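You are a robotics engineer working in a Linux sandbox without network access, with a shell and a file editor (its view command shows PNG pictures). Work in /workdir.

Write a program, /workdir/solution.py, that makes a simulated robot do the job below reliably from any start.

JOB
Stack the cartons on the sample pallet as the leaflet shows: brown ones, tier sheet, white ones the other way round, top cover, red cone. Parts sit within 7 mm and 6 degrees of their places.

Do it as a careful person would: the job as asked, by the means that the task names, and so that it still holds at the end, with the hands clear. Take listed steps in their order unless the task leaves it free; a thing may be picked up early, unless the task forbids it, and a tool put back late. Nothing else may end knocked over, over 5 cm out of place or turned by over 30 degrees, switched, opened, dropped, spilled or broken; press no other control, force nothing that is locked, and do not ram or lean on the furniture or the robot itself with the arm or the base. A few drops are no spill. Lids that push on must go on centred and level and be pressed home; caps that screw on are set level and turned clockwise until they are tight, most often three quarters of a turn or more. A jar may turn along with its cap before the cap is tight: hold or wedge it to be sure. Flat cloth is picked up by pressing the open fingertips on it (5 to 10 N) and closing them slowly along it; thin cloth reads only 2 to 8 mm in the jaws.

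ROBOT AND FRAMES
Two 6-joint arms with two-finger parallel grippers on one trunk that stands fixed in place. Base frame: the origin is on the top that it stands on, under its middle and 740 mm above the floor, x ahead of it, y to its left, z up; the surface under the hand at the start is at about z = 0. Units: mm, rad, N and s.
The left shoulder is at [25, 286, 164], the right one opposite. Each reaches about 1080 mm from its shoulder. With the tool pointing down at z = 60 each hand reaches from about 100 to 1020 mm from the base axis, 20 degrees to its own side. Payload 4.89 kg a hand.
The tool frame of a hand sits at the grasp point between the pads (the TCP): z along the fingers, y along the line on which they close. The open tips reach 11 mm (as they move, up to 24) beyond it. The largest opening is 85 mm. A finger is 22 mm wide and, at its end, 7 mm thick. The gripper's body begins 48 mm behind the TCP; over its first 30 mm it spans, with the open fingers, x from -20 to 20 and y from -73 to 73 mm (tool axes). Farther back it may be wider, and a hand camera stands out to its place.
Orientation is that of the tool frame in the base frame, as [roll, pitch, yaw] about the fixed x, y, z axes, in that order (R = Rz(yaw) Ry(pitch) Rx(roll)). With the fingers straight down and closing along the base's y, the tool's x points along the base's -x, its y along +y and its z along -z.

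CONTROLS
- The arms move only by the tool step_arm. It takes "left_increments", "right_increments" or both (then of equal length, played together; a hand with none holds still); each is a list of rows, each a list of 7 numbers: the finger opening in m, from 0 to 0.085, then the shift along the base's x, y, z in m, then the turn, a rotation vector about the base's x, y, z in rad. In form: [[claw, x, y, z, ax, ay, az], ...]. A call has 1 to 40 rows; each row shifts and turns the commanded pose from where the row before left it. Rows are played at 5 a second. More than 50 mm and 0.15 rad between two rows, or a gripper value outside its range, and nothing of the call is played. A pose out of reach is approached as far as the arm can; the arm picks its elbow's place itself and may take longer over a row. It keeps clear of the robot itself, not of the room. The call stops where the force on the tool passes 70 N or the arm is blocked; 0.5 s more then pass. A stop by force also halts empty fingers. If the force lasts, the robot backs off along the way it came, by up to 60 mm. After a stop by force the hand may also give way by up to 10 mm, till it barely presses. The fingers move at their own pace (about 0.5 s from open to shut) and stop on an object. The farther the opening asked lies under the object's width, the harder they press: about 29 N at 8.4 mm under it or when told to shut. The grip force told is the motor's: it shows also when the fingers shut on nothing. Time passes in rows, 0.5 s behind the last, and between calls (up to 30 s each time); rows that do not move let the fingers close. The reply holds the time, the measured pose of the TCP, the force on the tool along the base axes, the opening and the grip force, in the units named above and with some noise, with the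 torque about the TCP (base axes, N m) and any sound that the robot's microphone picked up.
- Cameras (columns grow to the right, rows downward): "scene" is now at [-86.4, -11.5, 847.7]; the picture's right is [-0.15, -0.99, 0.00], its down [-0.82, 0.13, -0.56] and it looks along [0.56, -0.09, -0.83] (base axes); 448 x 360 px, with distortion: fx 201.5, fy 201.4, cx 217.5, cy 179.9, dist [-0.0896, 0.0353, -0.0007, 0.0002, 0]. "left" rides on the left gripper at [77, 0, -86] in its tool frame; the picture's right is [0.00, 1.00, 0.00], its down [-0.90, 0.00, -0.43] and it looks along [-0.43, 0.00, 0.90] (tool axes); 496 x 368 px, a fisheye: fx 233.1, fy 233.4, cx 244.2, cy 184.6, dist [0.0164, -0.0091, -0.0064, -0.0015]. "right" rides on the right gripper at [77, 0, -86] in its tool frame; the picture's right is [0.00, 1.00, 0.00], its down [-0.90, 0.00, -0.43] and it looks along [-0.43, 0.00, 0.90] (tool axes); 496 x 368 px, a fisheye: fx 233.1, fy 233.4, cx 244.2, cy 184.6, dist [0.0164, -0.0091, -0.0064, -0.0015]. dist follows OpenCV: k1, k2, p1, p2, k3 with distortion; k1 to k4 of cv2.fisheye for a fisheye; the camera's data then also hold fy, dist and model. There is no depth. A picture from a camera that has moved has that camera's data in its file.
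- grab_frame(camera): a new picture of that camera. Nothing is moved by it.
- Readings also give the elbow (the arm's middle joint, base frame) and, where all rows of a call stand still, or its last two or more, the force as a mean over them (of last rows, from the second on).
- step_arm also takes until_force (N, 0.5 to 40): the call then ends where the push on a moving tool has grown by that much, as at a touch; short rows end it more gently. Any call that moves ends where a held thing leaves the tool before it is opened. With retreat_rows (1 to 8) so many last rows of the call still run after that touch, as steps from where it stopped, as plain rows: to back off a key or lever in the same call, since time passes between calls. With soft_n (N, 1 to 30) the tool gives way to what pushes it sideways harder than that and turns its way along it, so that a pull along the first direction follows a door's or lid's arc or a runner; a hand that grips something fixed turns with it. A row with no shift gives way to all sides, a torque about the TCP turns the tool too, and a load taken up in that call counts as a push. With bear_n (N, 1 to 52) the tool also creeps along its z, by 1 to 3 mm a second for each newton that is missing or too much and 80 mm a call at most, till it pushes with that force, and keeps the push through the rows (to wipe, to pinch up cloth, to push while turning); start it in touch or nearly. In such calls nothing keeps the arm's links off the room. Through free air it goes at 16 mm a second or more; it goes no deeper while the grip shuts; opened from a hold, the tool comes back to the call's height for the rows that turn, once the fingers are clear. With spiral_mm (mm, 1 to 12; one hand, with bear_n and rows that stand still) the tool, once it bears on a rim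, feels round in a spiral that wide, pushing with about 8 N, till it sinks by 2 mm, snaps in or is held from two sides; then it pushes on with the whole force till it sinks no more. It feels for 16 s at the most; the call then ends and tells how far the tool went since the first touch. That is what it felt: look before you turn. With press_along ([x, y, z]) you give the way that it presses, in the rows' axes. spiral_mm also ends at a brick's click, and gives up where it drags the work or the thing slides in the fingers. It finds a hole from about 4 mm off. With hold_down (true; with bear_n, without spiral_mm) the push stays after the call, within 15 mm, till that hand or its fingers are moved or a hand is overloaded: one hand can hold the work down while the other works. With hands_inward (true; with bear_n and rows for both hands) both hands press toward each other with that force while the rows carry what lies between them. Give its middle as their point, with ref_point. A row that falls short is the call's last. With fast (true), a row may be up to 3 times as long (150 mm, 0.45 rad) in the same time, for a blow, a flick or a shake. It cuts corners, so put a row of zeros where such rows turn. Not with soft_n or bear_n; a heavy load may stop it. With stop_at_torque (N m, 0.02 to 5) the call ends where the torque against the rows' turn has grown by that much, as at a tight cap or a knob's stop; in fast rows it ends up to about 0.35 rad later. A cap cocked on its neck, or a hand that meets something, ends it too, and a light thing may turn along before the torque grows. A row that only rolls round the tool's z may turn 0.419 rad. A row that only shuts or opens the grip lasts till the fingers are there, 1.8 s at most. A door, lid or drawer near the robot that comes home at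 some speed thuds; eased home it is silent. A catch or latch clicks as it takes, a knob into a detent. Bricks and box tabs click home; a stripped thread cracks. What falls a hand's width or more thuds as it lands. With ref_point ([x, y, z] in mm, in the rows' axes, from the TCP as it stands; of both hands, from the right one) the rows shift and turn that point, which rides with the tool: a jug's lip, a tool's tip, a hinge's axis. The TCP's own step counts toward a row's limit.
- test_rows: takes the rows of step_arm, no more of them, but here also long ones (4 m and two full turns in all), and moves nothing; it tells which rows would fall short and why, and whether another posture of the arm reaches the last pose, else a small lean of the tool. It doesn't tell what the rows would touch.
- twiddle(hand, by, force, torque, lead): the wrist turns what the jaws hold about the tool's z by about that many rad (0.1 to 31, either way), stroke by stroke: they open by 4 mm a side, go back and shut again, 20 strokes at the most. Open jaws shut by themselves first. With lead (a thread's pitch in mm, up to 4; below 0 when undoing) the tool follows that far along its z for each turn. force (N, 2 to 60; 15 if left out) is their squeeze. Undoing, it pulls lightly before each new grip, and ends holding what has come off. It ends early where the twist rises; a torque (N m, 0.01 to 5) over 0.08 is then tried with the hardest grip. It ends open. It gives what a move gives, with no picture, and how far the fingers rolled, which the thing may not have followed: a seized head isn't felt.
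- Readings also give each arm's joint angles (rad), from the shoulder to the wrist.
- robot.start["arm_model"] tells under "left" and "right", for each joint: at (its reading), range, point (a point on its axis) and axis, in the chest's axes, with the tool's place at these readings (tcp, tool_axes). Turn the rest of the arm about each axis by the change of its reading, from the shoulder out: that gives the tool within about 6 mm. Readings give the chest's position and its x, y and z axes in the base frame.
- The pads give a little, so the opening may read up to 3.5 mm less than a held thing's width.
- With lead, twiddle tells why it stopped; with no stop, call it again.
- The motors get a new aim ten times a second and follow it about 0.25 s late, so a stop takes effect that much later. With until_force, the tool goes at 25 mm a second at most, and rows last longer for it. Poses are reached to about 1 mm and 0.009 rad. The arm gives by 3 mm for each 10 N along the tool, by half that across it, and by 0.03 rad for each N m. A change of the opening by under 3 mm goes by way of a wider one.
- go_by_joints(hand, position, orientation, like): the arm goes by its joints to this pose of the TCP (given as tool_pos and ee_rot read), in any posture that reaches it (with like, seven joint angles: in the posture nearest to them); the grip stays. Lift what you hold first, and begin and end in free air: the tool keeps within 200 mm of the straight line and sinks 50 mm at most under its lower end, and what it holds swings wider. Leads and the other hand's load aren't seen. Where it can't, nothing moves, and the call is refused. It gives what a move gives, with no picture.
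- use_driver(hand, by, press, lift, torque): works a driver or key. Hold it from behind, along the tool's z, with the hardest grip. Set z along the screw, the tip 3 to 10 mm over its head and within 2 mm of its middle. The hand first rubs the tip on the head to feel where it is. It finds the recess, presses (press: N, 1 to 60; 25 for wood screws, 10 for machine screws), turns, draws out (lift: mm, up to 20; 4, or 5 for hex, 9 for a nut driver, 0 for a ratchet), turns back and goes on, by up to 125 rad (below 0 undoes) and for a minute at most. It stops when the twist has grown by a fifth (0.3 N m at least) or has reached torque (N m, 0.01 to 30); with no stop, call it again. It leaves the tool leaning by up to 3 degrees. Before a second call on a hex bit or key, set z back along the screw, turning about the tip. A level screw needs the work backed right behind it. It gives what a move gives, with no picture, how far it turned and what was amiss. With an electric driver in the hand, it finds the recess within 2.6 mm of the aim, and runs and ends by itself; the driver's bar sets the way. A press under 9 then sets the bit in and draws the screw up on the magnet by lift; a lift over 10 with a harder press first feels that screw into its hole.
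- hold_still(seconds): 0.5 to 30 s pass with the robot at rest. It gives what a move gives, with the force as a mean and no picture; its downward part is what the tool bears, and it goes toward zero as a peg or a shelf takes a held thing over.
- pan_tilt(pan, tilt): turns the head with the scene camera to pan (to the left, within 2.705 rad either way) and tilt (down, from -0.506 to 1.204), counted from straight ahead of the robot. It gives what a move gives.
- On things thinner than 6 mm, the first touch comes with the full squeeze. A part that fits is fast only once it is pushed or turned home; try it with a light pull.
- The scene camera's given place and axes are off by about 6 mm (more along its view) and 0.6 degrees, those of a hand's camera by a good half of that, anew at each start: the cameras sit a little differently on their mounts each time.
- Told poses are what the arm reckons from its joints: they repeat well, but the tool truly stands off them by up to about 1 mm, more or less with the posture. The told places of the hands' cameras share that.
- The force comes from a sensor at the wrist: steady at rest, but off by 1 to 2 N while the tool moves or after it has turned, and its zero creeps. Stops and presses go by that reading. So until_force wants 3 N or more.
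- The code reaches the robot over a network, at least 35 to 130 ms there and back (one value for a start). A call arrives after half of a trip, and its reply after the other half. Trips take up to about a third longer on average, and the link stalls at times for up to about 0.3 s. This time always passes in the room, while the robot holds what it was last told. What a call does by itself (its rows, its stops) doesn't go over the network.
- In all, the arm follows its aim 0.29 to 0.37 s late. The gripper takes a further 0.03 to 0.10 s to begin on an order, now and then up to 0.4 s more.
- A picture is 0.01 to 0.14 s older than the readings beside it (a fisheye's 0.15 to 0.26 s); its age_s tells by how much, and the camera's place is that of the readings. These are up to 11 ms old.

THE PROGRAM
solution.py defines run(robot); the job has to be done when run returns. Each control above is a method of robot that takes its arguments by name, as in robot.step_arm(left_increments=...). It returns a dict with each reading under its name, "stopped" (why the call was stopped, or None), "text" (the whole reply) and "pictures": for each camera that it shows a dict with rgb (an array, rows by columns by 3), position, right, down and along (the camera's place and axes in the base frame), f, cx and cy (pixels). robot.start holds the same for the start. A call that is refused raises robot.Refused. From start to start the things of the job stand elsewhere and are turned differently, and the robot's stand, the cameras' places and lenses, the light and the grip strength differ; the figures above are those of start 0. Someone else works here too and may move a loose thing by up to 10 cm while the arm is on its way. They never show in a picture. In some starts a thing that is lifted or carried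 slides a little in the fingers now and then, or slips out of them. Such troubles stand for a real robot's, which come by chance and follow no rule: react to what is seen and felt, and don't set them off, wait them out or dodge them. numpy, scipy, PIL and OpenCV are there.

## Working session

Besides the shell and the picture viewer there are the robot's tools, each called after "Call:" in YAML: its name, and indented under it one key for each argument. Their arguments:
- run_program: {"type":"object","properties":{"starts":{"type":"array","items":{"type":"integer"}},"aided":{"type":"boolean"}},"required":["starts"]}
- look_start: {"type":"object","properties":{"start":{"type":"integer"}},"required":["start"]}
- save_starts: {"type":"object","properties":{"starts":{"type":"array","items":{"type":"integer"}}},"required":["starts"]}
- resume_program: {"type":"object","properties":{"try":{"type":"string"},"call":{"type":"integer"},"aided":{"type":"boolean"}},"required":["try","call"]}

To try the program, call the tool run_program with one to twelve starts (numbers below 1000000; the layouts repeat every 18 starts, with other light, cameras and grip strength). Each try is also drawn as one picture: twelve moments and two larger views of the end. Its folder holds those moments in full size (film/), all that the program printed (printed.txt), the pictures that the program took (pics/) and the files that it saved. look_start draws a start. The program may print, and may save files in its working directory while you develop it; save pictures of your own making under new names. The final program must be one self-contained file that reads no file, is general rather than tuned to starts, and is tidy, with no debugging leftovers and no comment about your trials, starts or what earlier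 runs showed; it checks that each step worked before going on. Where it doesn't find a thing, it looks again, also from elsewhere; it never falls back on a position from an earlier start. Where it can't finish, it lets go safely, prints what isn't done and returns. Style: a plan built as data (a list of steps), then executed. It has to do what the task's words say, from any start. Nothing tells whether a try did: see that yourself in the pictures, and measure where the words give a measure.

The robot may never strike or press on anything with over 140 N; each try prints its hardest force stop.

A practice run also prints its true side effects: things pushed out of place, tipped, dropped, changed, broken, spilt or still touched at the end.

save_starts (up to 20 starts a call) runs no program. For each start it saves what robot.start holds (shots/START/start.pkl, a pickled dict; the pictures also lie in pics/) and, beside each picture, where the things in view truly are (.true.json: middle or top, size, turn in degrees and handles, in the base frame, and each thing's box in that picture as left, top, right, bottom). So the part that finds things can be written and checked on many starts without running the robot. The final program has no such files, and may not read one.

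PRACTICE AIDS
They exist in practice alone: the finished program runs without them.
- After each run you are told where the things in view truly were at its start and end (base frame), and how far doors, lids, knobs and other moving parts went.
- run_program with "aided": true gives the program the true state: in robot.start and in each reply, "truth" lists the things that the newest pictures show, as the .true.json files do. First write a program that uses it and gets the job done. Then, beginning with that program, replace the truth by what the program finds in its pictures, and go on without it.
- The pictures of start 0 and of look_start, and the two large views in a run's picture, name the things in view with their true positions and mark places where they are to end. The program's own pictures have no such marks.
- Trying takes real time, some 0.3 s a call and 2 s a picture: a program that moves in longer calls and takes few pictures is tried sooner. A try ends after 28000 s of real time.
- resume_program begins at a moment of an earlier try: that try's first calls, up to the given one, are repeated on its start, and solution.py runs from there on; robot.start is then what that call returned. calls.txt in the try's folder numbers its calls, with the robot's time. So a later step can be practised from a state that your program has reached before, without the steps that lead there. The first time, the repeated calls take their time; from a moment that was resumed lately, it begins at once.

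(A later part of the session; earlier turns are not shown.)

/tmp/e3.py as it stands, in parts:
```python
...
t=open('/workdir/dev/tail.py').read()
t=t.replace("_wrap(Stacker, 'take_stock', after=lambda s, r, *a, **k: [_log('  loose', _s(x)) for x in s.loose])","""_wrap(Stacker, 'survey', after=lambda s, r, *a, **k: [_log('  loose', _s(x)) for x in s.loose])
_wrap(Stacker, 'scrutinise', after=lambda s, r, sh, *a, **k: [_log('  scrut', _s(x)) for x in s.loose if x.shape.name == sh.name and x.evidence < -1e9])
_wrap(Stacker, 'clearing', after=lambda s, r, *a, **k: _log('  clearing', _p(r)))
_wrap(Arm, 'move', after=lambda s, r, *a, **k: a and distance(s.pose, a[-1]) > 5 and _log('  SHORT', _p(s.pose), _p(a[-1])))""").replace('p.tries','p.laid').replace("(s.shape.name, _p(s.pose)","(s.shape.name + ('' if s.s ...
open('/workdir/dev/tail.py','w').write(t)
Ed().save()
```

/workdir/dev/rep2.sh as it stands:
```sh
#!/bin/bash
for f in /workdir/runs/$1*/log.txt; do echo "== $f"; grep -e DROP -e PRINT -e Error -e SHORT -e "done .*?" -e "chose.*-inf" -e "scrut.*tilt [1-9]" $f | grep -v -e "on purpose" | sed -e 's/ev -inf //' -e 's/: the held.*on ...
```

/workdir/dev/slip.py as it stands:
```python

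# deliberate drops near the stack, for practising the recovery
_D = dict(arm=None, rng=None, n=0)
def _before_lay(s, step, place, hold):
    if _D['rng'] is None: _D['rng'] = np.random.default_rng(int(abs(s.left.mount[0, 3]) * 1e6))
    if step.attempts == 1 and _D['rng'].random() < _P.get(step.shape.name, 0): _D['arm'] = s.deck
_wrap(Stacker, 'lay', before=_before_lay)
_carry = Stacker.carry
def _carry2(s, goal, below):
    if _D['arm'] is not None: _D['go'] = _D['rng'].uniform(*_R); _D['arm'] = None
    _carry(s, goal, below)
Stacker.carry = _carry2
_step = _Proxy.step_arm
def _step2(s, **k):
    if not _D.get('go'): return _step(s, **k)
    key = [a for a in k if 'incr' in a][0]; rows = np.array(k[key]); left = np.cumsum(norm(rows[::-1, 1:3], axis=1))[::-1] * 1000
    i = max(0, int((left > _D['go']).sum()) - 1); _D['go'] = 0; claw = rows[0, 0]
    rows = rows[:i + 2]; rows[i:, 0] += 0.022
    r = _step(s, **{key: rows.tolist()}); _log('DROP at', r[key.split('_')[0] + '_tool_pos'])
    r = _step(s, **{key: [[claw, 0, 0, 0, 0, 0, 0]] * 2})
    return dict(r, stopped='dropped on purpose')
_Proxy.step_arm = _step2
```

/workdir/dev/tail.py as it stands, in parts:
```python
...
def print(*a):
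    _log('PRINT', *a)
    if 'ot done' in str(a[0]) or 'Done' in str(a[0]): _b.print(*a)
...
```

Call:
run_program:
  starts: [151,152,153,154,155,156,157,158,159,160,161,162]

```text
start 151: the program ran to its end; ended at 488 s after 269 calls; force stops 0; side effects: none; picture: runs/050_start151/film.png
truly, at the start (base frame, mm): pourer carton middle [460.0, -594.0, 28.0], turned -56.0 degrees; pourer carton middle [675.0, -54.0, 28.0], turned -71.0 degrees; pourer carton middle [659.0, -379.0, 28.0], turned -160.0 degrees; pourer carton middle [668.0, 66.0, 28.0], turned -176.0 degrees; seal carton middle [635.0, 184.0, 28.0], turned -168.0 degrees; seal carton middle [640.0, -500.0, 28.0], turned 176.0 degrees; seal carton middle [605.0, 344.0, 28.0], turned -110.0 degrees; seal carton middle [615.0, -658.0, 28.0], turned -64.0 degrees; small tier sheet middle [465.0, -385.0, 20.0], turned 90.0 degrees; top cover middle [433.0, 77.0, 12.0], turned 35.0 degrees; warning cone middle [359.0, 277.0, 35.0], turned 168.0 degrees; sample pallet middle [520.0, -150.0, 18.0], turned 90.0 degrees; leaflet middle [175.0, -81.0, 133.0], turned 96.0 degrees
truly, at the end (base frame, mm): pourer carton middle [494.0, -207.0, 64.0], turned 0.0 degrees; pourer carton middle [463.0, -123.0, 64.0], turned -90.0 degrees; seal carton middle [464.0, -177.0, 123.0], turned -90.0 degrees; seal carton middle [493.0, -93.0, 123.0], turned 180.0 degrees; seal carton middle [548.0, -207.0, 123.0], turned 0.0 degrees; small tier sheet middle [521.0, -150.0, 93.0], turned 90.0 degrees; top cover middle [520.0, -150.0, 142.0], turned 90.0 degrees; warning cone middle [520.0, -150.0, 188.0], turned 180.0 degrees
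Done: the pallet is stacked.

start 152: the program ran to its end; ended at 500 s after 267 calls; force stops 0; side effects: none; picture: runs/050_start152/film.png
truly, at the start (base frame, mm): pourer carton middle [674.0, -378.0, 28.0], turned -154.0 degrees; pourer carton middle [639.0, 26.0, 28.0], turned 4.0 degrees; pourer carton middle [381.0, -202.0, 28.0], turned 81.0 degrees; pourer carton middle [630.0, 105.0, 28.0], turned 176.0 degrees; seal carton middle [703.0, 218.0, 28.0], turned -65.0 degrees; seal carton middle [668.0, -475.0, 28.0], turned -177.0 degrees; seal carton middle [536.0, 302.0, 28.0], turned -121.0 degrees; seal carton middle [507.0, -546.0, 28.0], turned 6.0 degrees; small tier sheet middle [465.0, -385.0, 20.0], turned 90.0 degrees; top cover middle [442.0, 67.0, 12.0], turned 85.0 degrees; warning cone middle [399.0, 215.0, 35.0], turned -76.0 degrees; sample pallet middle [520.0, -150.0, 18.0], turned 90.0 degrees; leaflet middle [205.0, -141.0, 133.0], turned 98.0 degrees
truly, at the end (base frame, mm): pourer carton middle [493.0, -207.0, 64.0], turned -180.0 degrees; pourer carton middle [463.0, -123.0, 64.0], turned -90.0 degrees; seal carton middle [463.0, -178.0, 123.0], turned -90.0 degrees; seal carton middle [493.0, -94.0, 123.0], turned -180.0 degrees; seal carton middle [547.0, -208.0, 123.0], turned 0.0 degrees; small tier sheet middle [520.0, -151.0, 93.0], turned 90.0 degrees; top cover middle [520.0, -150.0, 142.0], turned 90.0 degrees; warning cone middle [519.0, -150.0, 188.0], turned -90.0 degrees
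Done: the pallet is stacked.

start 153: the program ran to its end; ended at 575 s after 287 calls; force stops 0; side effects: none; picture: runs/050_start153/film.png
truly, at the start (base frame, mm): pourer carton middle [637.0, -318.0, 28.0], turned 178.0 degrees; pourer carton middle [683.0, -157.0, 28.0], turned -86.0 degrees; pourer carton middle [642.0, -398.0, 28.0], turned 169.0 degrees; pourer carton middle [657.0, 23.0, 28.0], turned 55.0 degrees; seal carton middle [644.0, 148.0, 28.0], turned -5.0 degrees; seal carton middle [673.0, -490.0, 28.0], turned 172.0 degrees; seal carton middle [691.0, 307.0, 28.0], turned -62.0 degrees; seal carton middle [473.0, -527.0, 28.0], turned 3.0 degrees; small tier sheet middle [465.0, -385.0, 20.0], turned 90.0 degrees; top cover middle [349.0, 86.0, 12.0], turned -97.0 degrees; warning cone middle [520.0, 312.0, 35.0], turned -143.0 degrees; sample pallet middle [520.0, -150.0, 18.0], turned 90.0 degrees
truly, at the end (base frame, mm): pourer carton middle [494.0, -208.0, 64.0], turned -180.0 degrees; pourer carton middle [462.0, -123.0, 64.0], turned -90.0 degrees; seal carton middle [465.0, -178.0, 123.0], turned -90.0 degrees; seal carton middle [493.0, -94.0, 123.0], turned 0.0 degrees; seal carton middle [547.0, -208.0, 123.0], turned 0.0 degrees; small tier sheet middle [521.0, -150.0, 93.0], turned 90.0 degrees; top cover middle [520.0, -150.0, 142.0], turned -90.0 degrees; warning cone middle [519.0, -150.0, 188.0], turned 180.0 degrees; leaflet middle [224.0, -246.0, 133.0], turned 91.0 degrees
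Upset: stopped in row 6 (right hand): the held thing left the tool; the commanded pose is now the measured one
Done: the pallet is stacked.

start 154: the program ran to its end; ended at 504 s after 269 calls; force stops 0; side effects: none; picture: runs/050_start154/film.png
truly, at the start (base frame, mm): pourer carton middle [675.0, -290.0, 28.0], turned 83.0 degrees; pourer carton middle [683.0, -147.0, 28.0], turned 106.0 degrees; pourer carton middle [657.0, -482.0, 28.0], turned -177.0 degrees; pourer carton middle [639.0, 12.0, 28.0], turned 168.0 degrees; seal carton middle [659.0, 114.0, 28.0], turned -174.0 degrees; seal carton middle [641.0, -676.0, 28.0], turned -38.0 degrees; seal carton middle [675.0, 201.0, 28.0], turned 171.0 degrees; seal carton middle [511.0, -617.0, 28.0], turned 83.0 degrees; small tier sheet middle [465.0, -435.0, 20.0], turned 90.0 degrees; top cover middle [381.0, 227.0, 12.0], turned 4.0 degrees; warning cone middle [532.0, 157.0, 35.0], turned 133.0 degrees; sample pallet middle [520.0, -200.0, 18.0], turned 90.0 degrees
truly, at the end (base frame, mm): pourer carton middle [493.0, -257.0, 64.0], turned -180.0 degrees; pourer carton middle [463.0, -173.0, 64.0], turned 90.0 degrees; seal carton middle [464.0, -228.0, 123.0], turned -90.0 degrees; seal carton middle [493.0, -144.0, 123.0], turned 180.0 degrees; seal carton middle [547.0, -257.0, 123.0], turned -180.0 degrees; small tier sheet middle [520.0, -201.0, 93.0], turned 90.0 degrees; top cover middle [520.0, -200.0, 142.0], turned 90.0 degrees; warning cone middle [520.0, -201.0, 188.0], turned -180.0 degrees
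Done: the pallet is stacked.

start 155: the program ran to its end; ended at 509 s after 267 calls; force stops 0; side effects: none; picture: runs/050_start155/film.png
truly, at the start (base frame, mm): pourer carton middle [554.0, -690.0, 28.0], turned 154.0 degrees; pourer carton middle [657.0, -205.0, 28.0], turned -101.0 degrees; pourer carton middle [434.0, -593.0, 28.0], turned 3.0 degrees; pourer carton middle [665.0, 8.0, 28.0], turned 116.0 degrees; seal carton middle [556.0, 180.0, 28.0], turned 179.0 degrees; seal carton middle [608.0, -474.0, 28.0], turned 84.0 degrees; seal carton middle [641.0, 353.0, 28.0], turned -175.0 degrees; seal carton middle [671.0, -711.0, 28.0], turned 104.0 degrees; small tier sheet middle [465.0, -435.0, 20.0], turned 90.0 degrees; top cover middle [438.0, 20.0, 12.0], turned 162.0 degrees; warning cone middle [389.0, 184.0, 35.0], turned 88.0 degrees; sample pallet middle [520.0, -200.0, 18.0], turned 90.0 degrees; leaflet middle [181.0, -96.0, 133.0], turned 96.0 degrees
truly, at the end (base frame, mm): pourer carton middle [492.0, -255.0, 64.0], turned -180.0 degrees; pourer carton middle [463.0, -173.0, 64.0], turned 90.0 degrees; seal carton middle [463.0, -226.0, 123.0], turned -90.0 degrees; seal carton middle [494.0, -143.0, 123.0], turned 180.0 degrees; seal carton middle [546.0, -255.0, 123.0], turned -180.0 degrees; small tier sheet middle [519.0, -199.0, 93.0], turned 90.0 degrees; top cover middle [520.0, -201.0, 142.0], turned -90.0 degrees; warning cone middle [519.0, -200.0, 188.0], turned 90.0 degrees
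Done: the pallet is stacked.

start 156: the program ran to its end; ended at 484 s after 267 calls; force stops 0; side effects: none; picture: runs/050_start156/film.png
truly, at the start (base frame, mm): pourer carton middle [689.0, -231.0, 28.0], turned -170.0 degrees; pourer carton middle [677.0, -121.0, 28.0], turned 81.0 degrees; pourer carton middle [666.0, -361.0, 28.0], turned -92.0 degrees; pourer carton middle [669.0, 96.0, 28.0], turned 173.0 degrees; seal carton middle [644.0, 215.0, 28.0], turned -172.0 degrees; seal carton middle [643.0, -467.0, 28.0], turned 171.0 degrees; seal carton middle [678.0, -7.0, 28.0], turned -15.0 degrees; seal carton middle [473.0, -551.0, 28.0], turned 21.0 degrees; small tier sheet middle [465.0, -385.0, 20.0], turned 90.0 degrees; top cover middle [398.0, 262.0, 12.0], turned 41.0 degrees; warning cone middle [646.0, 318.0, 35.0], turned 10.0 degrees; leaflet middle [191.0, -144.0, 133.0], turned 89.0 degrees; sample pallet middle [520.0, -150.0, 18.0], turned 90.0 degrees
truly, at the end (base frame, mm): pourer carton middle [463.0, -124.0, 64.0], turned 90.0 degrees; pourer carton middle [493.0, -206.0, 64.0], turned 0.0 degrees; seal carton middle [492.0, -94.0, 123.0], turned 180.0 degrees; seal carton middle [546.0, -205.0, 123.0], turned 180.0 degrees; seal carton middle [464.0, -176.0, 123.0], turned 90.0 degrees; small tier sheet middle [519.0, -149.0, 93.0], turned 90.0 degrees; top cover middle [520.0, -151.0, 142.0], turned 90.0 degrees; warning cone middle [519.0, -149.0, 188.0], turned 0.0 degrees
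Done: the pallet is stacked.

start 157: the program ran to its end; ended at 488 s after 267 calls; force stops 0; side effects: none; picture: runs/050_start157/film.png
truly, at the start (base frame, mm): pourer carton middle [691.0, -267.0, 28.0], turned -97.0 degrees; pourer carton middle [687.0, -74.0, 28.0], turned 81.0 degrees; pourer carton middle [454.0, -552.0, 28.0], turned 37.0 degrees; pourer carton middle [653.0, 100.0, 28.0], turned -104.0 degrees; seal carton middle [571.0, 403.0, 28.0], turned -15.0 degrees; seal carton middle [645.0, -467.0, 28.0], turned -169.0 degrees; seal carton middle [649.0, 268.0, 28.0], turned 157.0 degrees; seal carton middle [631.0, -606.0, 28.0], turned -25.0 degrees; small tier sheet middle [465.0, -385.0, 20.0], turned 90.0 degrees; top cover middle [462.0, 77.0, 12.0], turned 25.0 degrees; warning cone middle [370.0, 331.0, 35.0], turned -95.0 degrees; sample pallet middle [520.0, -150.0, 18.0], turned 90.0 degrees; leaflet middle [193.0, -82.0, 133.0], turned 84.0 degrees
truly, at the end (base frame, mm): pourer carton middle [463.0, -123.0, 64.0], turned 90.0 degrees; pourer carton middle [492.0, -206.0, 64.0], turned 0.0 degrees; seal carton middle [493.0, -93.0, 123.0], turned 0.0 degrees; seal carton middle [463.0, -176.0, 123.0], turned -90.0 degrees; seal carton middle [546.0, -205.0, 123.0], turned 0.0 degrees; small tier sheet middle [519.0, -149.0, 93.0], turned 90.0 degrees; top cover middle [520.0, -150.0, 142.0], turned 90.0 degrees; warning cone middle [519.0, -149.0, 188.0], turned -90.0 degrees
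Done: the pallet is stacked.

start 158: the program ran to its end; ended at 570 s after 291 calls; force stops 0; side effects: none; picture: runs/050_start158/film.png
truly, at the start (base frame, mm): pourer carton middle [637.0, -296.0, 28.0], turned -178.0 degrees; pourer carton middle [610.0, 29.0, 28.0], turned -94.0 degrees; pourer carton middle [628.0, -649.0, 28.0], turned 155.0 degrees; pourer carton middle [667.0, -153.0, 28.0], turned -93.0 degrees; seal carton middle [655.0, 137.0, 28.0], turned 170.0 degrees; seal carton middle [629.0, -419.0, 28.0], turned 136.0 degrees; seal carton middle [558.0, 322.0, 28.0], turned 3.0 degrees; seal carton middle [512.0, -595.0, 28.0], turned -91.0 degrees; small tier sheet middle [465.0, -385.0, 20.0], turned 90.0 degrees; top cover middle [454.0, 74.0, 12.0], turned -171.0 degrees; warning cone middle [664.0, 245.0, 35.0], turned 9.0 degrees; leaflet middle [199.0, -164.0, 133.0], turned 91.0 degrees; sample pallet middle [520.0, -150.0, 18.0], turned 90.0 degrees
truly, at the end (base frame, mm): pourer carton middle [462.0, -123.0, 64.0], turned -90.0 degrees; pourer carton middle [493.0, -207.0, 64.0], turned 180.0 degrees; seal carton middle [547.0, -207.0, 123.0], turned 180.0 degrees; seal carton middle [463.0, -178.0, 123.0], turned -90.0 degrees; seal carton middle [493.0, -93.0, 123.0], turned 0.0 degrees; small tier sheet middle [520.0, -151.0, 93.0], turned 90.0 degrees; top cover middle [519.0, -149.0, 142.0], turned -90.0 degrees; warning cone middle [520.0, -150.0, 188.0], turned 0.0 degrees
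Upset: stopped in row 6 (left hand): the held thing left the tool; the commanded pose is now the measured one
Done: the pallet is stacked.

start 159: the program ran to its end; ended at 535 s after 267 calls; force stops 0; side effects: none; picture: runs/050_start159/film.png
truly, at the start (base frame, mm): pourer carton middle [681.0, -271.0, 28.0], turned 107.0 degrees; pourer carton middle [675.0, -124.0, 28.0], turned 101.0 degrees; pourer carton middle [660.0, -402.0, 28.0], turned -170.0 degrees; pourer carton middle [686.0, 272.0, 28.0], turned -2.0 degrees; seal carton middle [624.0, 182.0, 28.0], turned 178.0 degrees; seal carton middle [663.0, -613.0, 28.0], turned 95.0 degrees; seal carton middle [573.0, 381.0, 28.0], turned -70.0 degrees; seal carton middle [411.0, -625.0, 28.0], turned -111.0 degrees; small tier sheet middle [465.0, -385.0, 20.0], turned 90.0 degrees; top cover middle [465.0, 85.0, 12.0], turned 90.0 degrees; warning cone middle [440.0, 291.0, 35.0], turned -76.0 degrees; sample pallet middle [520.0, -150.0, 18.0], turned 90.0 degrees; leaflet middle [248.0, -91.0, 133.0], turned 88.0 degrees
truly, at the end (base frame, mm): pourer carton middle [463.0, -122.0, 64.0], turned 90.0 degrees; pourer carton middle [492.0, -207.0, 64.0], turned -180.0 degrees; seal carton middle [547.0, -207.0, 123.0], turned 180.0 degrees; seal carton middle [494.0, -93.0, 123.0], turned 0.0 degrees; seal carton middle [463.0, -177.0, 123.0], turned 90.0 degrees; small tier sheet middle [520.0, -151.0, 93.0], turned 90.0 degrees; top cover middle [520.0, -149.0, 142.0], turned 90.0 degrees; warning cone middle [520.0, -150.0, 188.0], turned -91.0 degrees
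Done: the pallet is stacked.

start 160: the program ran to its end; ended at 507 s after 267 calls; force stops 0; side effects: none; picture: runs/050_start160/film.png
truly, at the start (base frame, mm): pourer carton middle [619.0, -319.0, 28.0], turned -179.0 degrees; pourer carton middle [716.0, -195.0, 28.0], turned -95.0 degrees; pourer carton middle [662.0, -388.0, 28.0], turned -177.0 degrees; pourer carton middle [674.0, -20.0, 28.0], turned 66.0 degrees; seal carton middle [649.0, 194.0, 28.0], turned -178.0 degrees; seal carton middle [699.0, -491.0, 28.0], turned 88.0 degrees; seal carton middle [594.0, 285.0, 28.0], turned -6.0 degrees; seal carton middle [475.0, -546.0, 28.0], turned -36.0 degrees; small tier sheet middle [465.0, -385.0, 20.0], turned 90.0 degrees; top cover middle [460.0, 112.0, 12.0], turned 27.0 degrees; warning cone middle [639.0, 95.0, 35.0], turned -106.0 degrees; leaflet middle [195.0, -140.0, 133.0], turned 88.0 degrees; sample pallet middle [520.0, -150.0, 18.0], turned 90.0 degrees
truly, at the end (base frame, mm): pourer carton middle [493.0, -207.0, 64.0], turned -180.0 degrees; pourer carton middle [463.0, -123.0, 64.0], turned 90.0 degrees; seal carton middle [464.0, -177.0, 123.0], turned -90.0 degrees; seal carton middle [493.0, -93.0, 123.0], turned 0.0 degrees; seal carton middle [547.0, -207.0, 123.0], turned 0.0 degrees; small tier sheet middle [520.0, -150.0, 93.0], turned 90.0 degrees; top cover middle [521.0, -150.0, 142.0], turned 90.0 degrees; warning cone middle [520.0, -150.0, 188.0], turned -91.0 degrees
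Done: the pallet is stacked.

start 161: the program ran to its end; ended at 621 s after 308 calls; force stops 0; side effects: none; picture: runs/050_start161/film.png
truly, at the start (base frame, mm): pourer carton middle [655.0, -330.0, 28.0], turned -63.0 degrees; pourer carton middle [666.0, 49.0, 28.0], turned -165.0 degrees; pourer carton middle [469.0, -611.0, 28.0], turned -46.0 degrees; pourer carton middle [672.0, -69.0, 28.0], turned -94.0 degrees; seal carton middle [649.0, 378.0, 28.0], turned -161.0 degrees; seal carton middle [652.0, -503.0, 28.0], turned -172.0 degrees; seal carton middle [658.0, 208.0, 28.0], turned -59.0 degrees; seal carton middle [682.0, -601.0, 28.0], turned 175.0 degrees; small tier sheet middle [465.0, -385.0, 20.0], turned 90.0 degrees; top cover middle [480.0, 81.0, 12.0], turned 179.0 degrees; warning cone middle [434.0, 243.0, 35.0], turned -52.0 degrees; sample pallet middle [520.0, -150.0, 18.0], turned 90.0 degrees; leaflet middle [238.0, -53.0, 133.0], turned 91.0 degrees
truly, at the end (base frame, mm): pourer carton middle [493.0, -207.0, 64.0], turned 0.0 degrees; pourer carton middle [463.0, -123.0, 64.0], turned -90.0 degrees; seal carton middle [493.0, -93.0, 123.0], turned 180.0 degrees; seal carton middle [464.0, -177.0, 123.0], turned -90.0 degrees; seal carton middle [548.0, -207.0, 123.0], turned -180.0 degrees; small tier sheet middle [521.0, -150.0, 93.0], turned 90.0 degrees; top cover middle [520.0, -150.0, 142.0], turned -90.0 degrees; warning cone middle [520.0, -150.0, 188.0], turned -90.0 degrees
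Upset: stopped in row 6 (right hand): the held thing left the tool; the commanded pose is now the measured one
Upset: the red cone has slipped out
Upset: stopped in row 1 (left hand): the held thing left the tool; the commanded pose is now the measured one
Done: the pallet is stacked.

start 162: the program ran to its end; ended at 551 s after 283 calls; force stops 0; side effects: none; picture: runs/050_start162/film.png
truly, at the start (base frame, mm): pourer carton middle [681.0, -215.0, 28.0], turned -113.0 degrees; pourer carton middle [643.0, -36.0, 28.0], turned 169.0 degrees; pourer carton middle [632.0, -372.0, 28.0], turned -149.0 degrees; pourer carton middle [657.0, 75.0, 28.0], turned -177.0 degrees; seal carton middle [624.0, 147.0, 28.0], turned -1.0 degrees; seal carton middle [645.0, -499.0, 28.0], turned 44.0 degrees; seal carton middle [597.0, 301.0, 28.0], turned -150.0 degrees; seal carton middle [648.0, -663.0, 28.0], turned -131.0 degrees; small tier sheet middle [465.0, -435.0, 20.0], turned 90.0 degrees; top cover middle [392.0, 40.0, 12.0], turned 171.0 degrees; warning cone middle [350.0, 225.0, 35.0], turned -56.0 degrees; sample pallet middle [520.0, -200.0, 18.0], turned 90.0 degrees; leaflet middle [252.0, -318.0, 133.0], turned 94.0 degrees
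truly, at the end (base frame, mm): pourer carton middle [464.0, -173.0, 64.0], turned 90.0 degrees; pourer carton middle [493.0, -256.0, 64.0], turned -180.0 degrees; seal carton middle [463.0, -225.0, 123.0], turned 90.0 degrees; seal carton middle [492.0, -143.0, 123.0], turned 180.0 degrees; seal carton middle [547.0, -255.0, 123.0], turned 180.0 degrees; small tier sheet middle [520.0, -199.0, 93.0], turned 90.0 degrees; top cover middle [520.0, -200.0, 142.0], turned -90.0 degrees; warning cone middle [519.0, -199.0, 188.0], turned 0.0 degrees; leaflet middle [251.0, -317.0, 133.0], turned 94.0 degrees
Upset: the white carton is not where it was
Done: the pallet is stacked.
```

View /workdir/runs/050_start161/film.png

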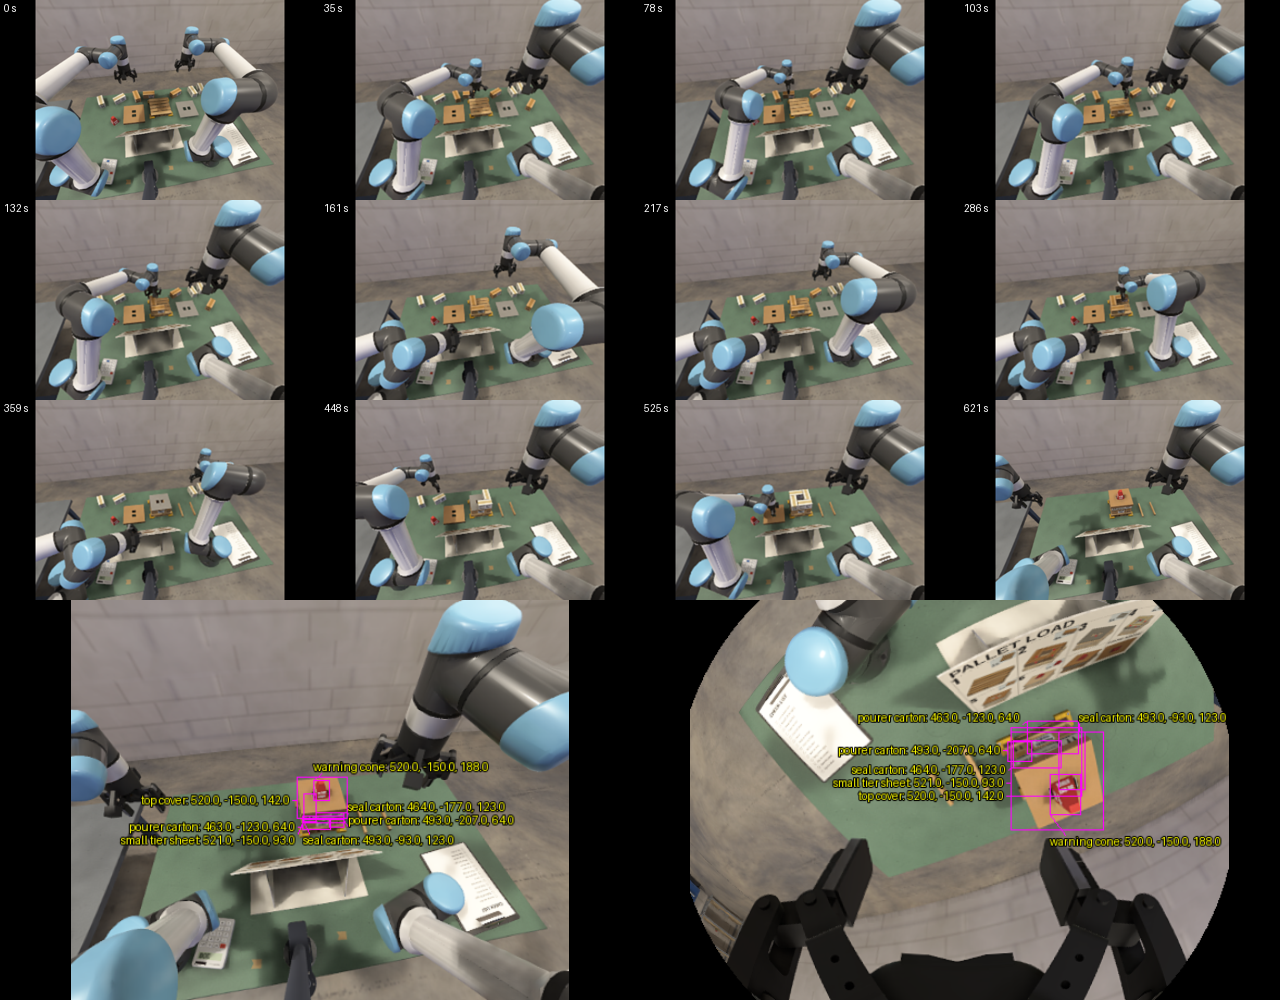

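```bash
cd /workdir && ls runs/050_start161 runs/050_start161/film && ls runs/050_start161/pics | head -5 && ls runs/050_start161/pics | wc -l
```

```text
runs/050_start161:
calls.txt
film
film.png
pics
printed.txt
solution.py

runs/050_start161/film:
00_0s.png
01_35s.png
02_78s.png
03_103s.png
04_132s.png
05_161s.png
06_217s.png
07_286s.png
08_359s.png
09_448s.png
10_525s.png
11_621s.png
000_left.json
000_left.png
000_right.json
000_right.png
000_scene.json
164
```

```bash
cd /workdir && (cat dev/core.py dev/tail.py dev/slip.py; echo "_P={'brown carton':.3,'white carton':.5,'tier sheet':.7,'top cover':.8,'red cone':.8}; _R=(30,200)") > solution.py
```

```text
(no output)
```

Call:
run_program:
  starts: [163,164,165,166,167,168]
  aided: true

```text
start 163: the program ran to its end; ended at 1109 s after 500 calls; force stops 0; side effects: none; picture: runs/051_start163/film.png
truly, at the start (base frame, mm): pourer carton middle [667.0, -325.0, 28.0], turned 0.0 degrees; pourer carton middle [663.0, 9.0, 28.0], turned -175.0 degrees; pourer carton middle [636.0, -404.0, 28.0], turned -176.0 degrees; pourer carton middle [665.0, 96.0, 28.0], turned -172.0 degrees; seal carton middle [651.0, 184.0, 28.0], turned 177.0 degrees; seal carton middle [673.0, -137.0, 28.0], turned 95.0 degrees; seal carton middle [630.0, 358.0, 28.0], turned 124.0 degrees; seal carton middle [593.0, -565.0, 28.0], turned 170.0 degrees; small tier sheet middle [465.0, -385.0, 20.0], turned 90.0 degrees; top cover middle [385.0, 85.0, 12.0], turned 87.0 degrees; warning cone middle [475.0, 241.0, 35.0], turned -122.0 degrees; sample pallet middle [520.0, -150.0, 18.0], turned 90.0 degrees; leaflet middle [228.0, -238.0, 133.0], turned 88.0 degrees
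truly, at the end (base frame, mm): pourer carton middle [462.0, -123.0, 64.0], turned -90.0 degrees; pourer carton middle [492.0, -206.0, 64.0], turned 179.0 degrees; seal carton middle [463.0, -177.0, 123.0], turned 90.0 degrees; seal carton middle [493.0, -94.0, 123.0], turned 180.0 degrees; seal carton middle [545.0, -207.0, 122.0], turned -180.0 degrees; small tier sheet middle [520.0, -150.0, 93.0], turned 90.0 degrees; top cover middle [520.0, -149.0, 142.0], turned 90.0 degrees; warning cone middle [520.0, -150.0, 188.0], turned -1.0 degrees; leaflet middle [228.0, -238.0, 133.0], turned 88.0 degrees
Done: the pallet is stacked.

start 164: the program ran to its end; ended at 1312 s after 565 calls; force stops 0; side effects: seal carton was dropped, not set down; seal carton was dropped, not set down; seal carton was dropped, not set down; picture: runs/051_start164/film.png
truly, at the start (base frame, mm): pourer carton middle [660.0, -304.0, 28.0], turned -5.0 degrees; pourer carton middle [682.0, -15.0, 28.0], turned 79.0 degrees; pourer carton middle [647.0, -414.0, 28.0], turned 105.0 degrees; pourer carton middle [640.0, 91.0, 28.0], turned -174.0 degrees; seal carton middle [632.0, 190.0, 28.0], turned -177.0 degrees; seal carton middle [508.0, -577.0, 28.0], turned 137.0 degrees; seal carton middle [444.0, 342.0, 28.0], turned 25.0 degrees; seal carton middle [626.0, -610.0, 28.0], turned 80.0 degrees; small tier sheet middle [465.0, -385.0, 20.0], turned 90.0 degrees; top cover middle [465.0, 85.0, 12.0], turned 90.0 degrees; warning cone middle [452.0, 230.0, 35.0], turned 13.0 degrees; sample pallet middle [520.0, -150.0, 18.0], turned 90.0 degrees
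truly, at the end (base frame, mm): pourer carton middle [463.0, -122.0, 64.0], turned 90.0 degrees; pourer carton middle [493.0, -207.0, 64.0], turned 180.0 degrees; seal carton middle [493.0, -94.0, 123.0], turned 0.0 degrees; seal carton middle [463.0, -177.0, 123.0], turned -90.0 degrees; seal carton middle [546.0, -207.0, 123.0], turned 180.0 degrees; small tier sheet middle [520.0, -150.0, 93.0], turned 90.0 degrees; top cover middle [520.0, -150.0, 142.0], turned 90.0 degrees; warning cone middle [520.0, -150.0, 188.0], turned 89.0 degrees
Done: the pallet is stacked.

start 165: the program ran to its end; ended at 1470 s after 659 calls; force stops 0; side effects: none; picture: runs/051_start165/film.png
truly, at the start (base frame, mm): pourer carton middle [685.0, -240.0, 28.0], turned -48.0 degrees; pourer carton middle [643.0, 29.0, 28.0], turned -13.0 degrees; pourer carton middle [637.0, -375.0, 28.0], turned 151.0 degrees; pourer carton middle [606.0, 127.0, 28.0], turned 8.0 degrees; seal carton middle [631.0, 344.0, 28.0], turned 175.0 degrees; seal carton middle [665.0, -500.0, 28.0], turned -168.0 degrees; seal carton middle [652.0, 242.0, 28.0], turned -175.0 degrees; seal carton middle [602.0, -647.0, 28.0], turned 28.0 degrees; small tier sheet middle [465.0, -385.0, 20.0], turned 90.0 degrees; top cover middle [357.0, 115.0, 12.0], turned 180.0 degrees; warning cone middle [423.0, 290.0, 35.0], turned -151.0 degrees; sample pallet middle [520.0, -150.0, 18.0], turned 90.0 degrees
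truly, at the end (base frame, mm): pourer carton middle [463.0, -123.0, 64.0], turned -90.0 degrees; pourer carton middle [493.0, -206.0, 64.0], turned -180.0 degrees; seal carton middle [493.0, -94.0, 123.0], turned 180.0 degrees; seal carton middle [463.0, -176.0, 123.0], turned -90.0 degrees; seal carton middle [577.0, -122.0, 123.0], turned 90.0 degrees; seal carton middle [547.0, -207.0, 123.0], turned 0.0 degrees; small tier sheet middle [520.0, -150.0, 93.0], turned 90.0 degrees; top cover middle [448.0, -17.0, 86.0], turned -119.0 degrees; warning cone middle [423.0, 290.0, 35.0], turned -151.0 degrees; leaflet middle [243.0, -233.0, 133.0], turned 89.0 degrees
Not done: top cover, red cone

start 166: the program ran to its end; ended at 2348 s after 962 calls; force stops 0; side effects: seal carton was dropped, not set down; pourer carton was dropped, not set down; pourer carton was dropped, not set down; seal carton was dropped, not set down; picture: runs/051_start166/film.png
truly, at the start (base frame, mm): pourer carton middle [687.0, -219.0, 28.0], turned 74.0 degrees; pourer carton middle [681.0, -49.0, 28.0], turned 116.0 degrees; pourer carton middle [666.0, -409.0, 28.0], turned -148.0 degrees; pourer carton middle [612.0, 105.0, 28.0], turned -126.0 degrees; seal carton middle [625.0, 300.0, 28.0], turned 160.0 degrees; seal carton middle [498.0, -620.0, 28.0], turned -2.0 degrees; seal carton middle [352.0, 295.0, 28.0], turned -84.0 degrees; seal carton middle [626.0, -545.0, 28.0], turned 63.0 degrees; small tier sheet middle [465.0, -385.0, 20.0], turned 90.0 degrees; top cover middle [426.0, 92.0, 12.0], turned 11.0 degrees; warning cone middle [484.0, 304.0, 35.0], turned 102.0 degrees; sample pallet middle [520.0, -150.0, 18.0], turned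 90.0 degrees; leaflet middle [191.0, -36.0, 133.0], turned 95.0 degrees
truly, at the end (base frame, mm): pourer carton middle [463.0, -123.0, 64.0], turned 90.0 degrees; pourer carton middle [494.0, -207.0, 64.0], turned -180.0 degrees; seal carton middle [464.0, -176.0, 123.0], turned 90.0 degrees; seal carton middle [493.0, -94.0, 123.0], turned 1.0 degrees; seal carton middle [546.0, -207.0, 123.0], turned -180.0 degrees; small tier sheet middle [520.0, -150.0, 93.0], turned 90.0 degrees; top cover middle [520.0, -150.0, 142.0], turned 90.0 degrees; warning cone middle [520.0, -150.0, 188.0], turned 180.0 degrees
Done: the pallet is stacked.

start 167: the program ran to its end; ended at 1304 s after 566 calls; force stops 0; side effects: none; picture: runs/051_start167/film.png
truly, at the start (base frame, mm): pourer carton middle [676.0, -309.0, 28.0], turned -178.0 degrees; pourer carton middle [632.0, 17.0, 28.0], turned 24.0 degrees; pourer carton middle [669.0, -396.0, 28.0], turned -180.0 degrees; pourer carton middle [691.0, -166.0, 28.0], turned 78.0 degrees; seal carton middle [628.0, 130.0, 28.0], turned -176.0 degrees; seal carton middle [671.0, -486.0, 28.0], turned 168.0 degrees; seal carton middle [631.0, 257.0, 28.0], turned -151.0 degrees; seal carton middle [573.0, -595.0, 28.0], turned 1.0 degrees; small tier sheet middle [465.0, -385.0, 20.0], turned 90.0 degrees; top cover middle [438.0, 76.0, 12.0], turned 93.0 degrees; warning cone middle [501.0, 219.0, 35.0], turned 158.0 degrees; sample pallet middle [520.0, -150.0, 18.0], turned 90.0 degrees; leaflet middle [211.0, -92.0, 133.0], turned 87.0 degrees
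truly, at the end (base frame, mm): pourer carton middle [463.0, -122.0, 64.0], turned -90.0 degrees; pourer carton middle [494.0, -207.0, 64.0], turned 176.0 degrees; seal carton middle [464.0, -177.0, 123.0], turned -91.0 degrees; seal carton middle [493.0, -93.0, 123.0], turned 180.0 degrees; seal carton middle [546.0, -206.0, 123.0], turned 180.0 degrees; small tier sheet middle [521.0, -150.0, 93.0], turned 90.0 degrees; top cover middle [521.0, -150.0, 142.0], turned 90.0 degrees; warning cone middle [520.0, -150.0, 188.0], turned 180.0 degrees
Done: the pallet is stacked.

start 168: the program ran to its end; ended at 1002 s after 461 calls; force stops 0; side effects: none; picture: runs/051_start168/film.png
truly, at the start (base frame, mm): pourer carton middle [696.0, -129.0, 28.0], turned 0.0 degrees; pourer carton middle [663.0, 23.0, 28.0], turned 179.0 degrees; pourer carton middle [668.0, -325.0, 28.0], turned -164.0 degrees; pourer carton middle [678.0, 100.0, 28.0], turned -6.0 degrees; seal carton middle [656.0, 199.0, 28.0], turned 17.0 degrees; seal carton middle [517.0, -582.0, 28.0], turned 16.0 degrees; seal carton middle [652.0, 343.0, 28.0], turned -74.0 degrees; seal carton middle [654.0, -547.0, 28.0], turned 162.0 degrees; small tier sheet middle [465.0, -385.0, 20.0], turned 90.0 degrees; top cover middle [436.0, 130.0, 12.0], turned 133.0 degrees; warning cone middle [534.0, 342.0, 35.0], turned 149.0 degrees; sample pallet middle [520.0, -150.0, 18.0], turned 90.0 degrees; leaflet middle [247.0, -252.0, 133.0], turned 86.0 degrees
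truly, at the end (base frame, mm): pourer carton middle [464.0, -125.0, 64.0], turned 90.0 degrees; pourer carton middle [494.0, -208.0, 64.0], turned 180.0 degrees; seal carton middle [547.0, -208.0, 123.0], turned 0.0 degrees; seal carton middle [492.0, -96.0, 123.0], turned 1.0 degrees; seal carton middle [464.0, -178.0, 122.0], turned -90.0 degrees; small tier sheet middle [522.0, -152.0, 93.0], turned 91.0 degrees; top cover middle [520.0, -151.0, 142.0], turned 90.0 degrees; warning cone middle [519.0, -151.0, 188.0], turned 179.0 degrees; leaflet middle [247.0, -251.0, 133.0], turned 86.0 degrees
Done: the pallet is stacked.
```

```bash
cd /workdir && cp dev/core.py solution.py && dev/rep2.sh 051 | grep -v scrut | sed -e 's/ERR.*tilt/tilt/'
```

```text
== /workdir/runs/051_start163/log.txt
 79 c28 Upset: the fingers met something at the brown
 94 c36 chose left brown [613 29 55 4 0 0] sup 0.76 tilt 0
 160 c56 chose left brown [664 96 56 7 -0 0] sup 0.86 tilt 0
 179 c68 DROP at [606.2, 2.1, 176]
 228 c80 chose left brown [ 632 43 55 -175 -0 -0] sup 0.81 tilt 0
 228 c80 slant [ 0 7 7 180 22 0 ]
 305 c109 chose left brown [459 400 55 16 0 0] sup 0.89 tilt 0
 484 c201 DROP at [493.8, -261.5, 140]
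 509 c213 chose right tier sheet [ 479 -315 25 -0 10 -0 ] sup 0.93 tilt 10
 597 c269 DROP at [550.5, -234.7, 234]
 645 c281 chose right white [ 562 -280 55 176 -0 -0] sup 0.79 tilt 0
 645 c281 slant [ 0 7 7 180 22 0 ]
 731 c308 chose right white [ 559 -561 55 149 -0 -0] sup 0.87 tilt 0
 815 c351 DROP at [583.8, -95.8, 233]
 862 c363 chose left white [585 -83 150 -78 0 0] sup 0.85 tilt 0
 958 c421 DROP at [448.3, -26.3, 218]
 986 c433 chose left top cover [424 32 39 175 12 -0] sup 0.95 tilt 12
1046 c469 DROP at [510.2, -65.1, 258]
1072 c481 chose left red cone [506 -22 70 80 -0 -0] sup 0.75 tilt 0
1109 c500 Done: the pallet is stacked.
== /workdir/runs/051_start164/log.txt
 89 c29 DROP at [515.0, -97.7, 139]
 103 c38 chose left brown [568 -71 91 84 0 0] sup 0.84 tilt 0
 173 c64 chose left brown [640 91 55 5 0 0] sup 0.70 tilt 0
 282 c116 DROP at [590.3, -197.5, 175]
 333 c128 chose right brown [ 605 -218 90 -121 -0 0] sup 0.76 tilt 0
 371 c152 chose right brown [ 647 -413 55 105 -0 -0] sup 0.87 tilt 0
 427 c184 DROP at [521.2, -149.9, 140]
 442 c193 chose right tier sheet [ 506 -211 95 179 -0 0] sup 0.96 tilt 0
 504 c229 DROP at [479.0, -312.4, 180]
 554 c241 chose right white/foot-1 [ 522 -387 49 -170 0 -0] sup 0.85 tilt 90
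 639 c268 chose right white [ 464 -547 55 55 0 -0] sup 0.81 tilt 0
 676 c288 chose right white [ 626 -609 55 -99 0 0] sup 0.85 tilt 0
 699 c300 DROP at [564.0, -290.7, 237]
 747 c312 chose right white [ 598 -331 60 -46 -22 0] sup 0.85 tilt 23
 833 c359 DROP at [590.3, -48.3, 235]
 880 c371 chose left white/foot-1 [667 31 49 -31 0 0] sup 0.83 tilt 90
 977 c400 chose left white [439 341 54 23 0 -0] sup 0.85 tilt 0
1012 c420 chose left white [560 374 54 -78 -2 0] sup 0.84 tilt 0
1034 c432 DROP at [523.3, 49.5, 234]
1083 c444 chose left white [516 105 77 143 -0 0] sup 0.86 tilt 0
1136 c476 DROP at [485.7, -11.2, 218]
1164 c488 chose left top cover [470 53 22 0 0 0 ] sup 0.98 tilt 0
1214 c518 DROP at [495.8, -8.9, 258]
1242 c530 chose left red cone [492 0 70 96 0 -0] sup 0.89 tilt 0
1250 c535 Upset: the red cone is not where it was
1275 c546 chose left red cone [492 1 70 95 0 0] sup 0.91 tilt 0
1311 c565 Done: the pallet is stacked.
== /workdir/runs/051_start165/log.txt
 114 c49 DROP at [575.6, 16.8, 175]
 163 c61 chose left brown [ 588 63 55 -174 0 -0 ] sup 0.90 tilt 0
 526 c264 DROP at [466.7, -63.5, 217]
 687 c329 Upset: no top cover is to be seen
 841 c395 Upset: no top cover is to be seen
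 975 c452 Upset: no top cover is to be seen
1133 c518 Upset: no top cover is to be seen
1287 c582 Upset: no top cover is to be seen
1442 c648 Upset: no top cover is to be seen
1469 c659 Not done: top cover, red cone
== /workdir/runs/051_start166/log.txt
 115 c49 DROP at [556.1, -65.1, 176]
 164 c61 chose left brown [ 567 -19 54 -164 -0 -0] sup 0.81 tilt 0
 270 c110 Upset: stopped in row 6 (right hand)
 319 c121 chose right brown [ 680 -213 54 74 0 0] sup 0.89 tilt 0
 349 c141 chose right brown [ 665 -410 55 31 0 0] sup 0.83 tilt 0
 368 c153 DROP at [523.8, -228.6, 175]
 416 c165 chose right brown [ 547 -291 54 -6 0 0] sup 0.84 tilt 0
 416 c165 slant [-24 4 8 -0 -11 0 ]
 484 c192 chose right brown [ 406 -700 55 -56 0 -0 ] sup 0.91 tilt 0
 567 c244 DROP at [463.1, -176.5, 179]
 617 c256 chose right white/foot1 [ 515 -378 70 -63 -26 13] sup 0.76 tilt 151
 702 c283 chose right white [ 498 -620 55 178 -0 -0] sup 0.78 tilt 0
 733 c303 chose right white/foot-1 [ 408 -700 49 35 3 -0] sup 0.65 tilt 90
 821 c330 chose right white [ 564 -590 54 -125 -2 0] sup 0.83 tilt 0
 899 c373 DROP at [593.0, 18.4, 234]
 946 c385 chose left white [597 63 54 -59 0 -0] sup 0.80 tilt 0
1002 c417 DROP at [505.6, -93.5, 233]
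1050 c429 chose left white/foot-1 [486 -6 55 9 -16 0] sup 0.84 tilt 107
1071 c433 drag [99 16] to [592 2]
1116 c443 chose left white/foot-1 [571 -6 49 1 -0 0] sup 0.76 tilt 90
1116 c443 slant [-12 -4 8 -0 11 0 ]
1132 c454 Upset: the white is not where it was
1181 c465 chose left white/foot-1 [571 -6 49 1 -2 -0] sup 0.74 tilt 90
1181 c465 slant [-12 -4 8 -0 11 0 ]
1195 c474 Upset: the white is not where it was
1243 c485 chose left white/foot-1 [571 -7 42 1 -19 -2] sup 0.76 tilt 90
1268 c501 Upset: the fingers missed the white
1317 c512 chose left white/foot-1 [571 -9 47 2 -6 -1] sup 0.77 tilt 90
1317 c512 slant [-12 -4 8 -0 11 0 ]
1331 c521 Upset: the white is not where it was
1380 c532 chose left white/foot-1 [571 -9 48 2 -0 0] sup 0.75 tilt 90
1380 c532 slant [-12 -7 7 -0 22 0 ]
1474 c561 chose left white [541 409 54 103 4 -0] sup 0.77 tilt 0
1539 c599 DROP at [474.7, -31.5, 218]
1693 c664 Upset: no top cover is to be seen
1826 c723 Upset: no top cover is to be seen
1980 c787 Upset: no top cover is to be seen
2114 c846 chose left top cover [441 23 91 141 0 61 ] sup 0.61 tilt 60
2131 c854 SHORT [355 94 157 -38 -0 -60] [355 93 152 -38 -0 -61 ]
2176 c882 DROP at [515.1, -92.3, 257]
2203 c894 chose left red cone/foot0 [529 67 42 -96 -0 0] sup 0.64 tilt 103
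2273 c923 chose left red cone [489 243 70 -7 0 0] sup 0.88 tilt 0
2289 c932 Upset: stopped in row 6 (left hand)
2313 c943 chose left red cone [488 243 69 172 -0 -0 ] sup 0.89 tilt 0
2348 c962 Done: the pallet is stacked.
== /workdir/runs/051_start167/log.txt
 172 c69 DROP at [691.1, -164.8, 190]
 222 c81 chose right brown [ 691 -166 55 77 0 0] sup 0.80 tilt 0
 252 c101 chose right brown [ 675 -308 55 -177 -0 -0] sup 0.85 tilt 0
 333 c153 DROP at [520.8, -150.0, 139]
 347 c162 chose right tier sheet [ 508 -203 95 -0 0 -0 ] sup 0.98 tilt 0
 469 c238 DROP at [577.0, -123.0, 234]
 599 c298 Upset: the white does not go down into its place
 681 c320 done xxxxxx?....
 681 c320 chose left white [ 571 -218 150 91 -0 -0] sup 0.84 tilt 0
 751 c346 chose left white [631 256 55 28 -0 0] sup 0.79 tilt 0
 771 c358 Upset: stopped in row 15 (left hand)
 817 c369 chose left white [600 41 55 141 -0 0] sup 0.89 tilt 0
 985 c424 chose right white/foot-1 [ 536 -276 49 171 -5 -0 ] sup 0.63 tilt 90
 985 c424 slant [-24 7 7 180 22 0 ]
1000 c433 Upset: the white is not where it was
1049 c444 chose right white/foot-1 [ 535 -275 49 171 -0 0] sup 0.78 tilt 90
1049 c444 slant [-29 3 -2 180 22 22]
1136 c471 chose right white [ 494 -533 55 -99 -0 -0] sup 0.94 tilt 0
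1243 c532 DROP at [519.3, -122.9, 258]
1259 c541 chose left red cone [515 -67 224 175 -0 -0 ] sup 0.91 tilt 0
1304 c566 Done: the pallet is stacked.
== /workdir/runs/051_start168/log.txt
 70 c22 Upset: the brown is not where it was
 85 c30 chose left brown [586 30 54 179 -0 0] sup 0.86 tilt 0
 144 c50 chose left brown [679 99 54 -5 -1 -0 ] sup 0.83 tilt 0
 314 c142 DROP at [507.9, -206.5, 140]
 328 c151 chose right tier sheet [ 494 -269 70 -0 34 0] sup 0.86 tilt 35
 415 c207 DROP at [540.2, -292.8, 235]
 464 c219 chose right white/foot-1 [ 540 -393 50 -178 0 -0] sup 0.83 tilt 90
 550 c246 chose right white [ 521 -547 55 -120 -2 0 ] sup 0.85 tilt 0
 667 c309 DROP at [524.9, -40.5, 232]
 715 c321 chose left white [537 4 54 167 0 -0] sup 0.85 tilt 0
 715 c321 slant [-12 -4 8 180 -11 0 ]
 802 c350 chose left white [405 376 54 15 0 0] sup 0.93 tilt 0
 856 c382 DROP at [488.0, -41.3, 218]
 884 c394 chose left top cover [ 444 24 40 -167 12 0] sup 0.95 tilt 12
 942 c430 DROP at [524.9, -7.6, 257]
 969 c442 chose left red cone [526 39 68 80 0 -0] sup 0.84 tilt 0
1001 c461 Done: the pallet is stacked.
```

```bash
cd /workdir && python3 - <<'E'
import pickle
for r in ('051_start165','051_start166'):
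    P=pickle.load(open(f'runs/{r}/pics.pkl','rb'))
    print([(i,p['tag'][:3],t['tilt']) for i,p in enumerate(P) for t in p['truth'] if t['name']=='top cover' and t['tilt']>30][:16])
E
```

```text
[(69, 'scr', 61), (70, 'scr', 61), (71, 'scr', 61), (72, 'sur', 61), (73, 'sur', 61), (74, 'sur', 61), (75, 'scr', 61), (76, 'scr', 61), (77, 'scr', 61), (78, 'scr', 61), (79, 'scr', 61), (80, 'scr', 61), (81, 'scr', 61), (82, 'scr', 61), (83, 'scr', 61), (84, 'fin', 61)]
[(177, 'scr', 60), (178, 'scr', 60), (179, 'scr', 60), (180, 'sur', 60), (181, 'sur', 60), (182, 'sur', 60), (183, 'scr', 60), (184, 'scr', 60), (185, 'scr', 60), (186, 'scr', 60), (187, 'scr', 60), (188, 'scr', 60), (189, 'scr', 60), (190, 'scr', 60), (191, 'scr', 60), (192, 'fin', 60)]
```

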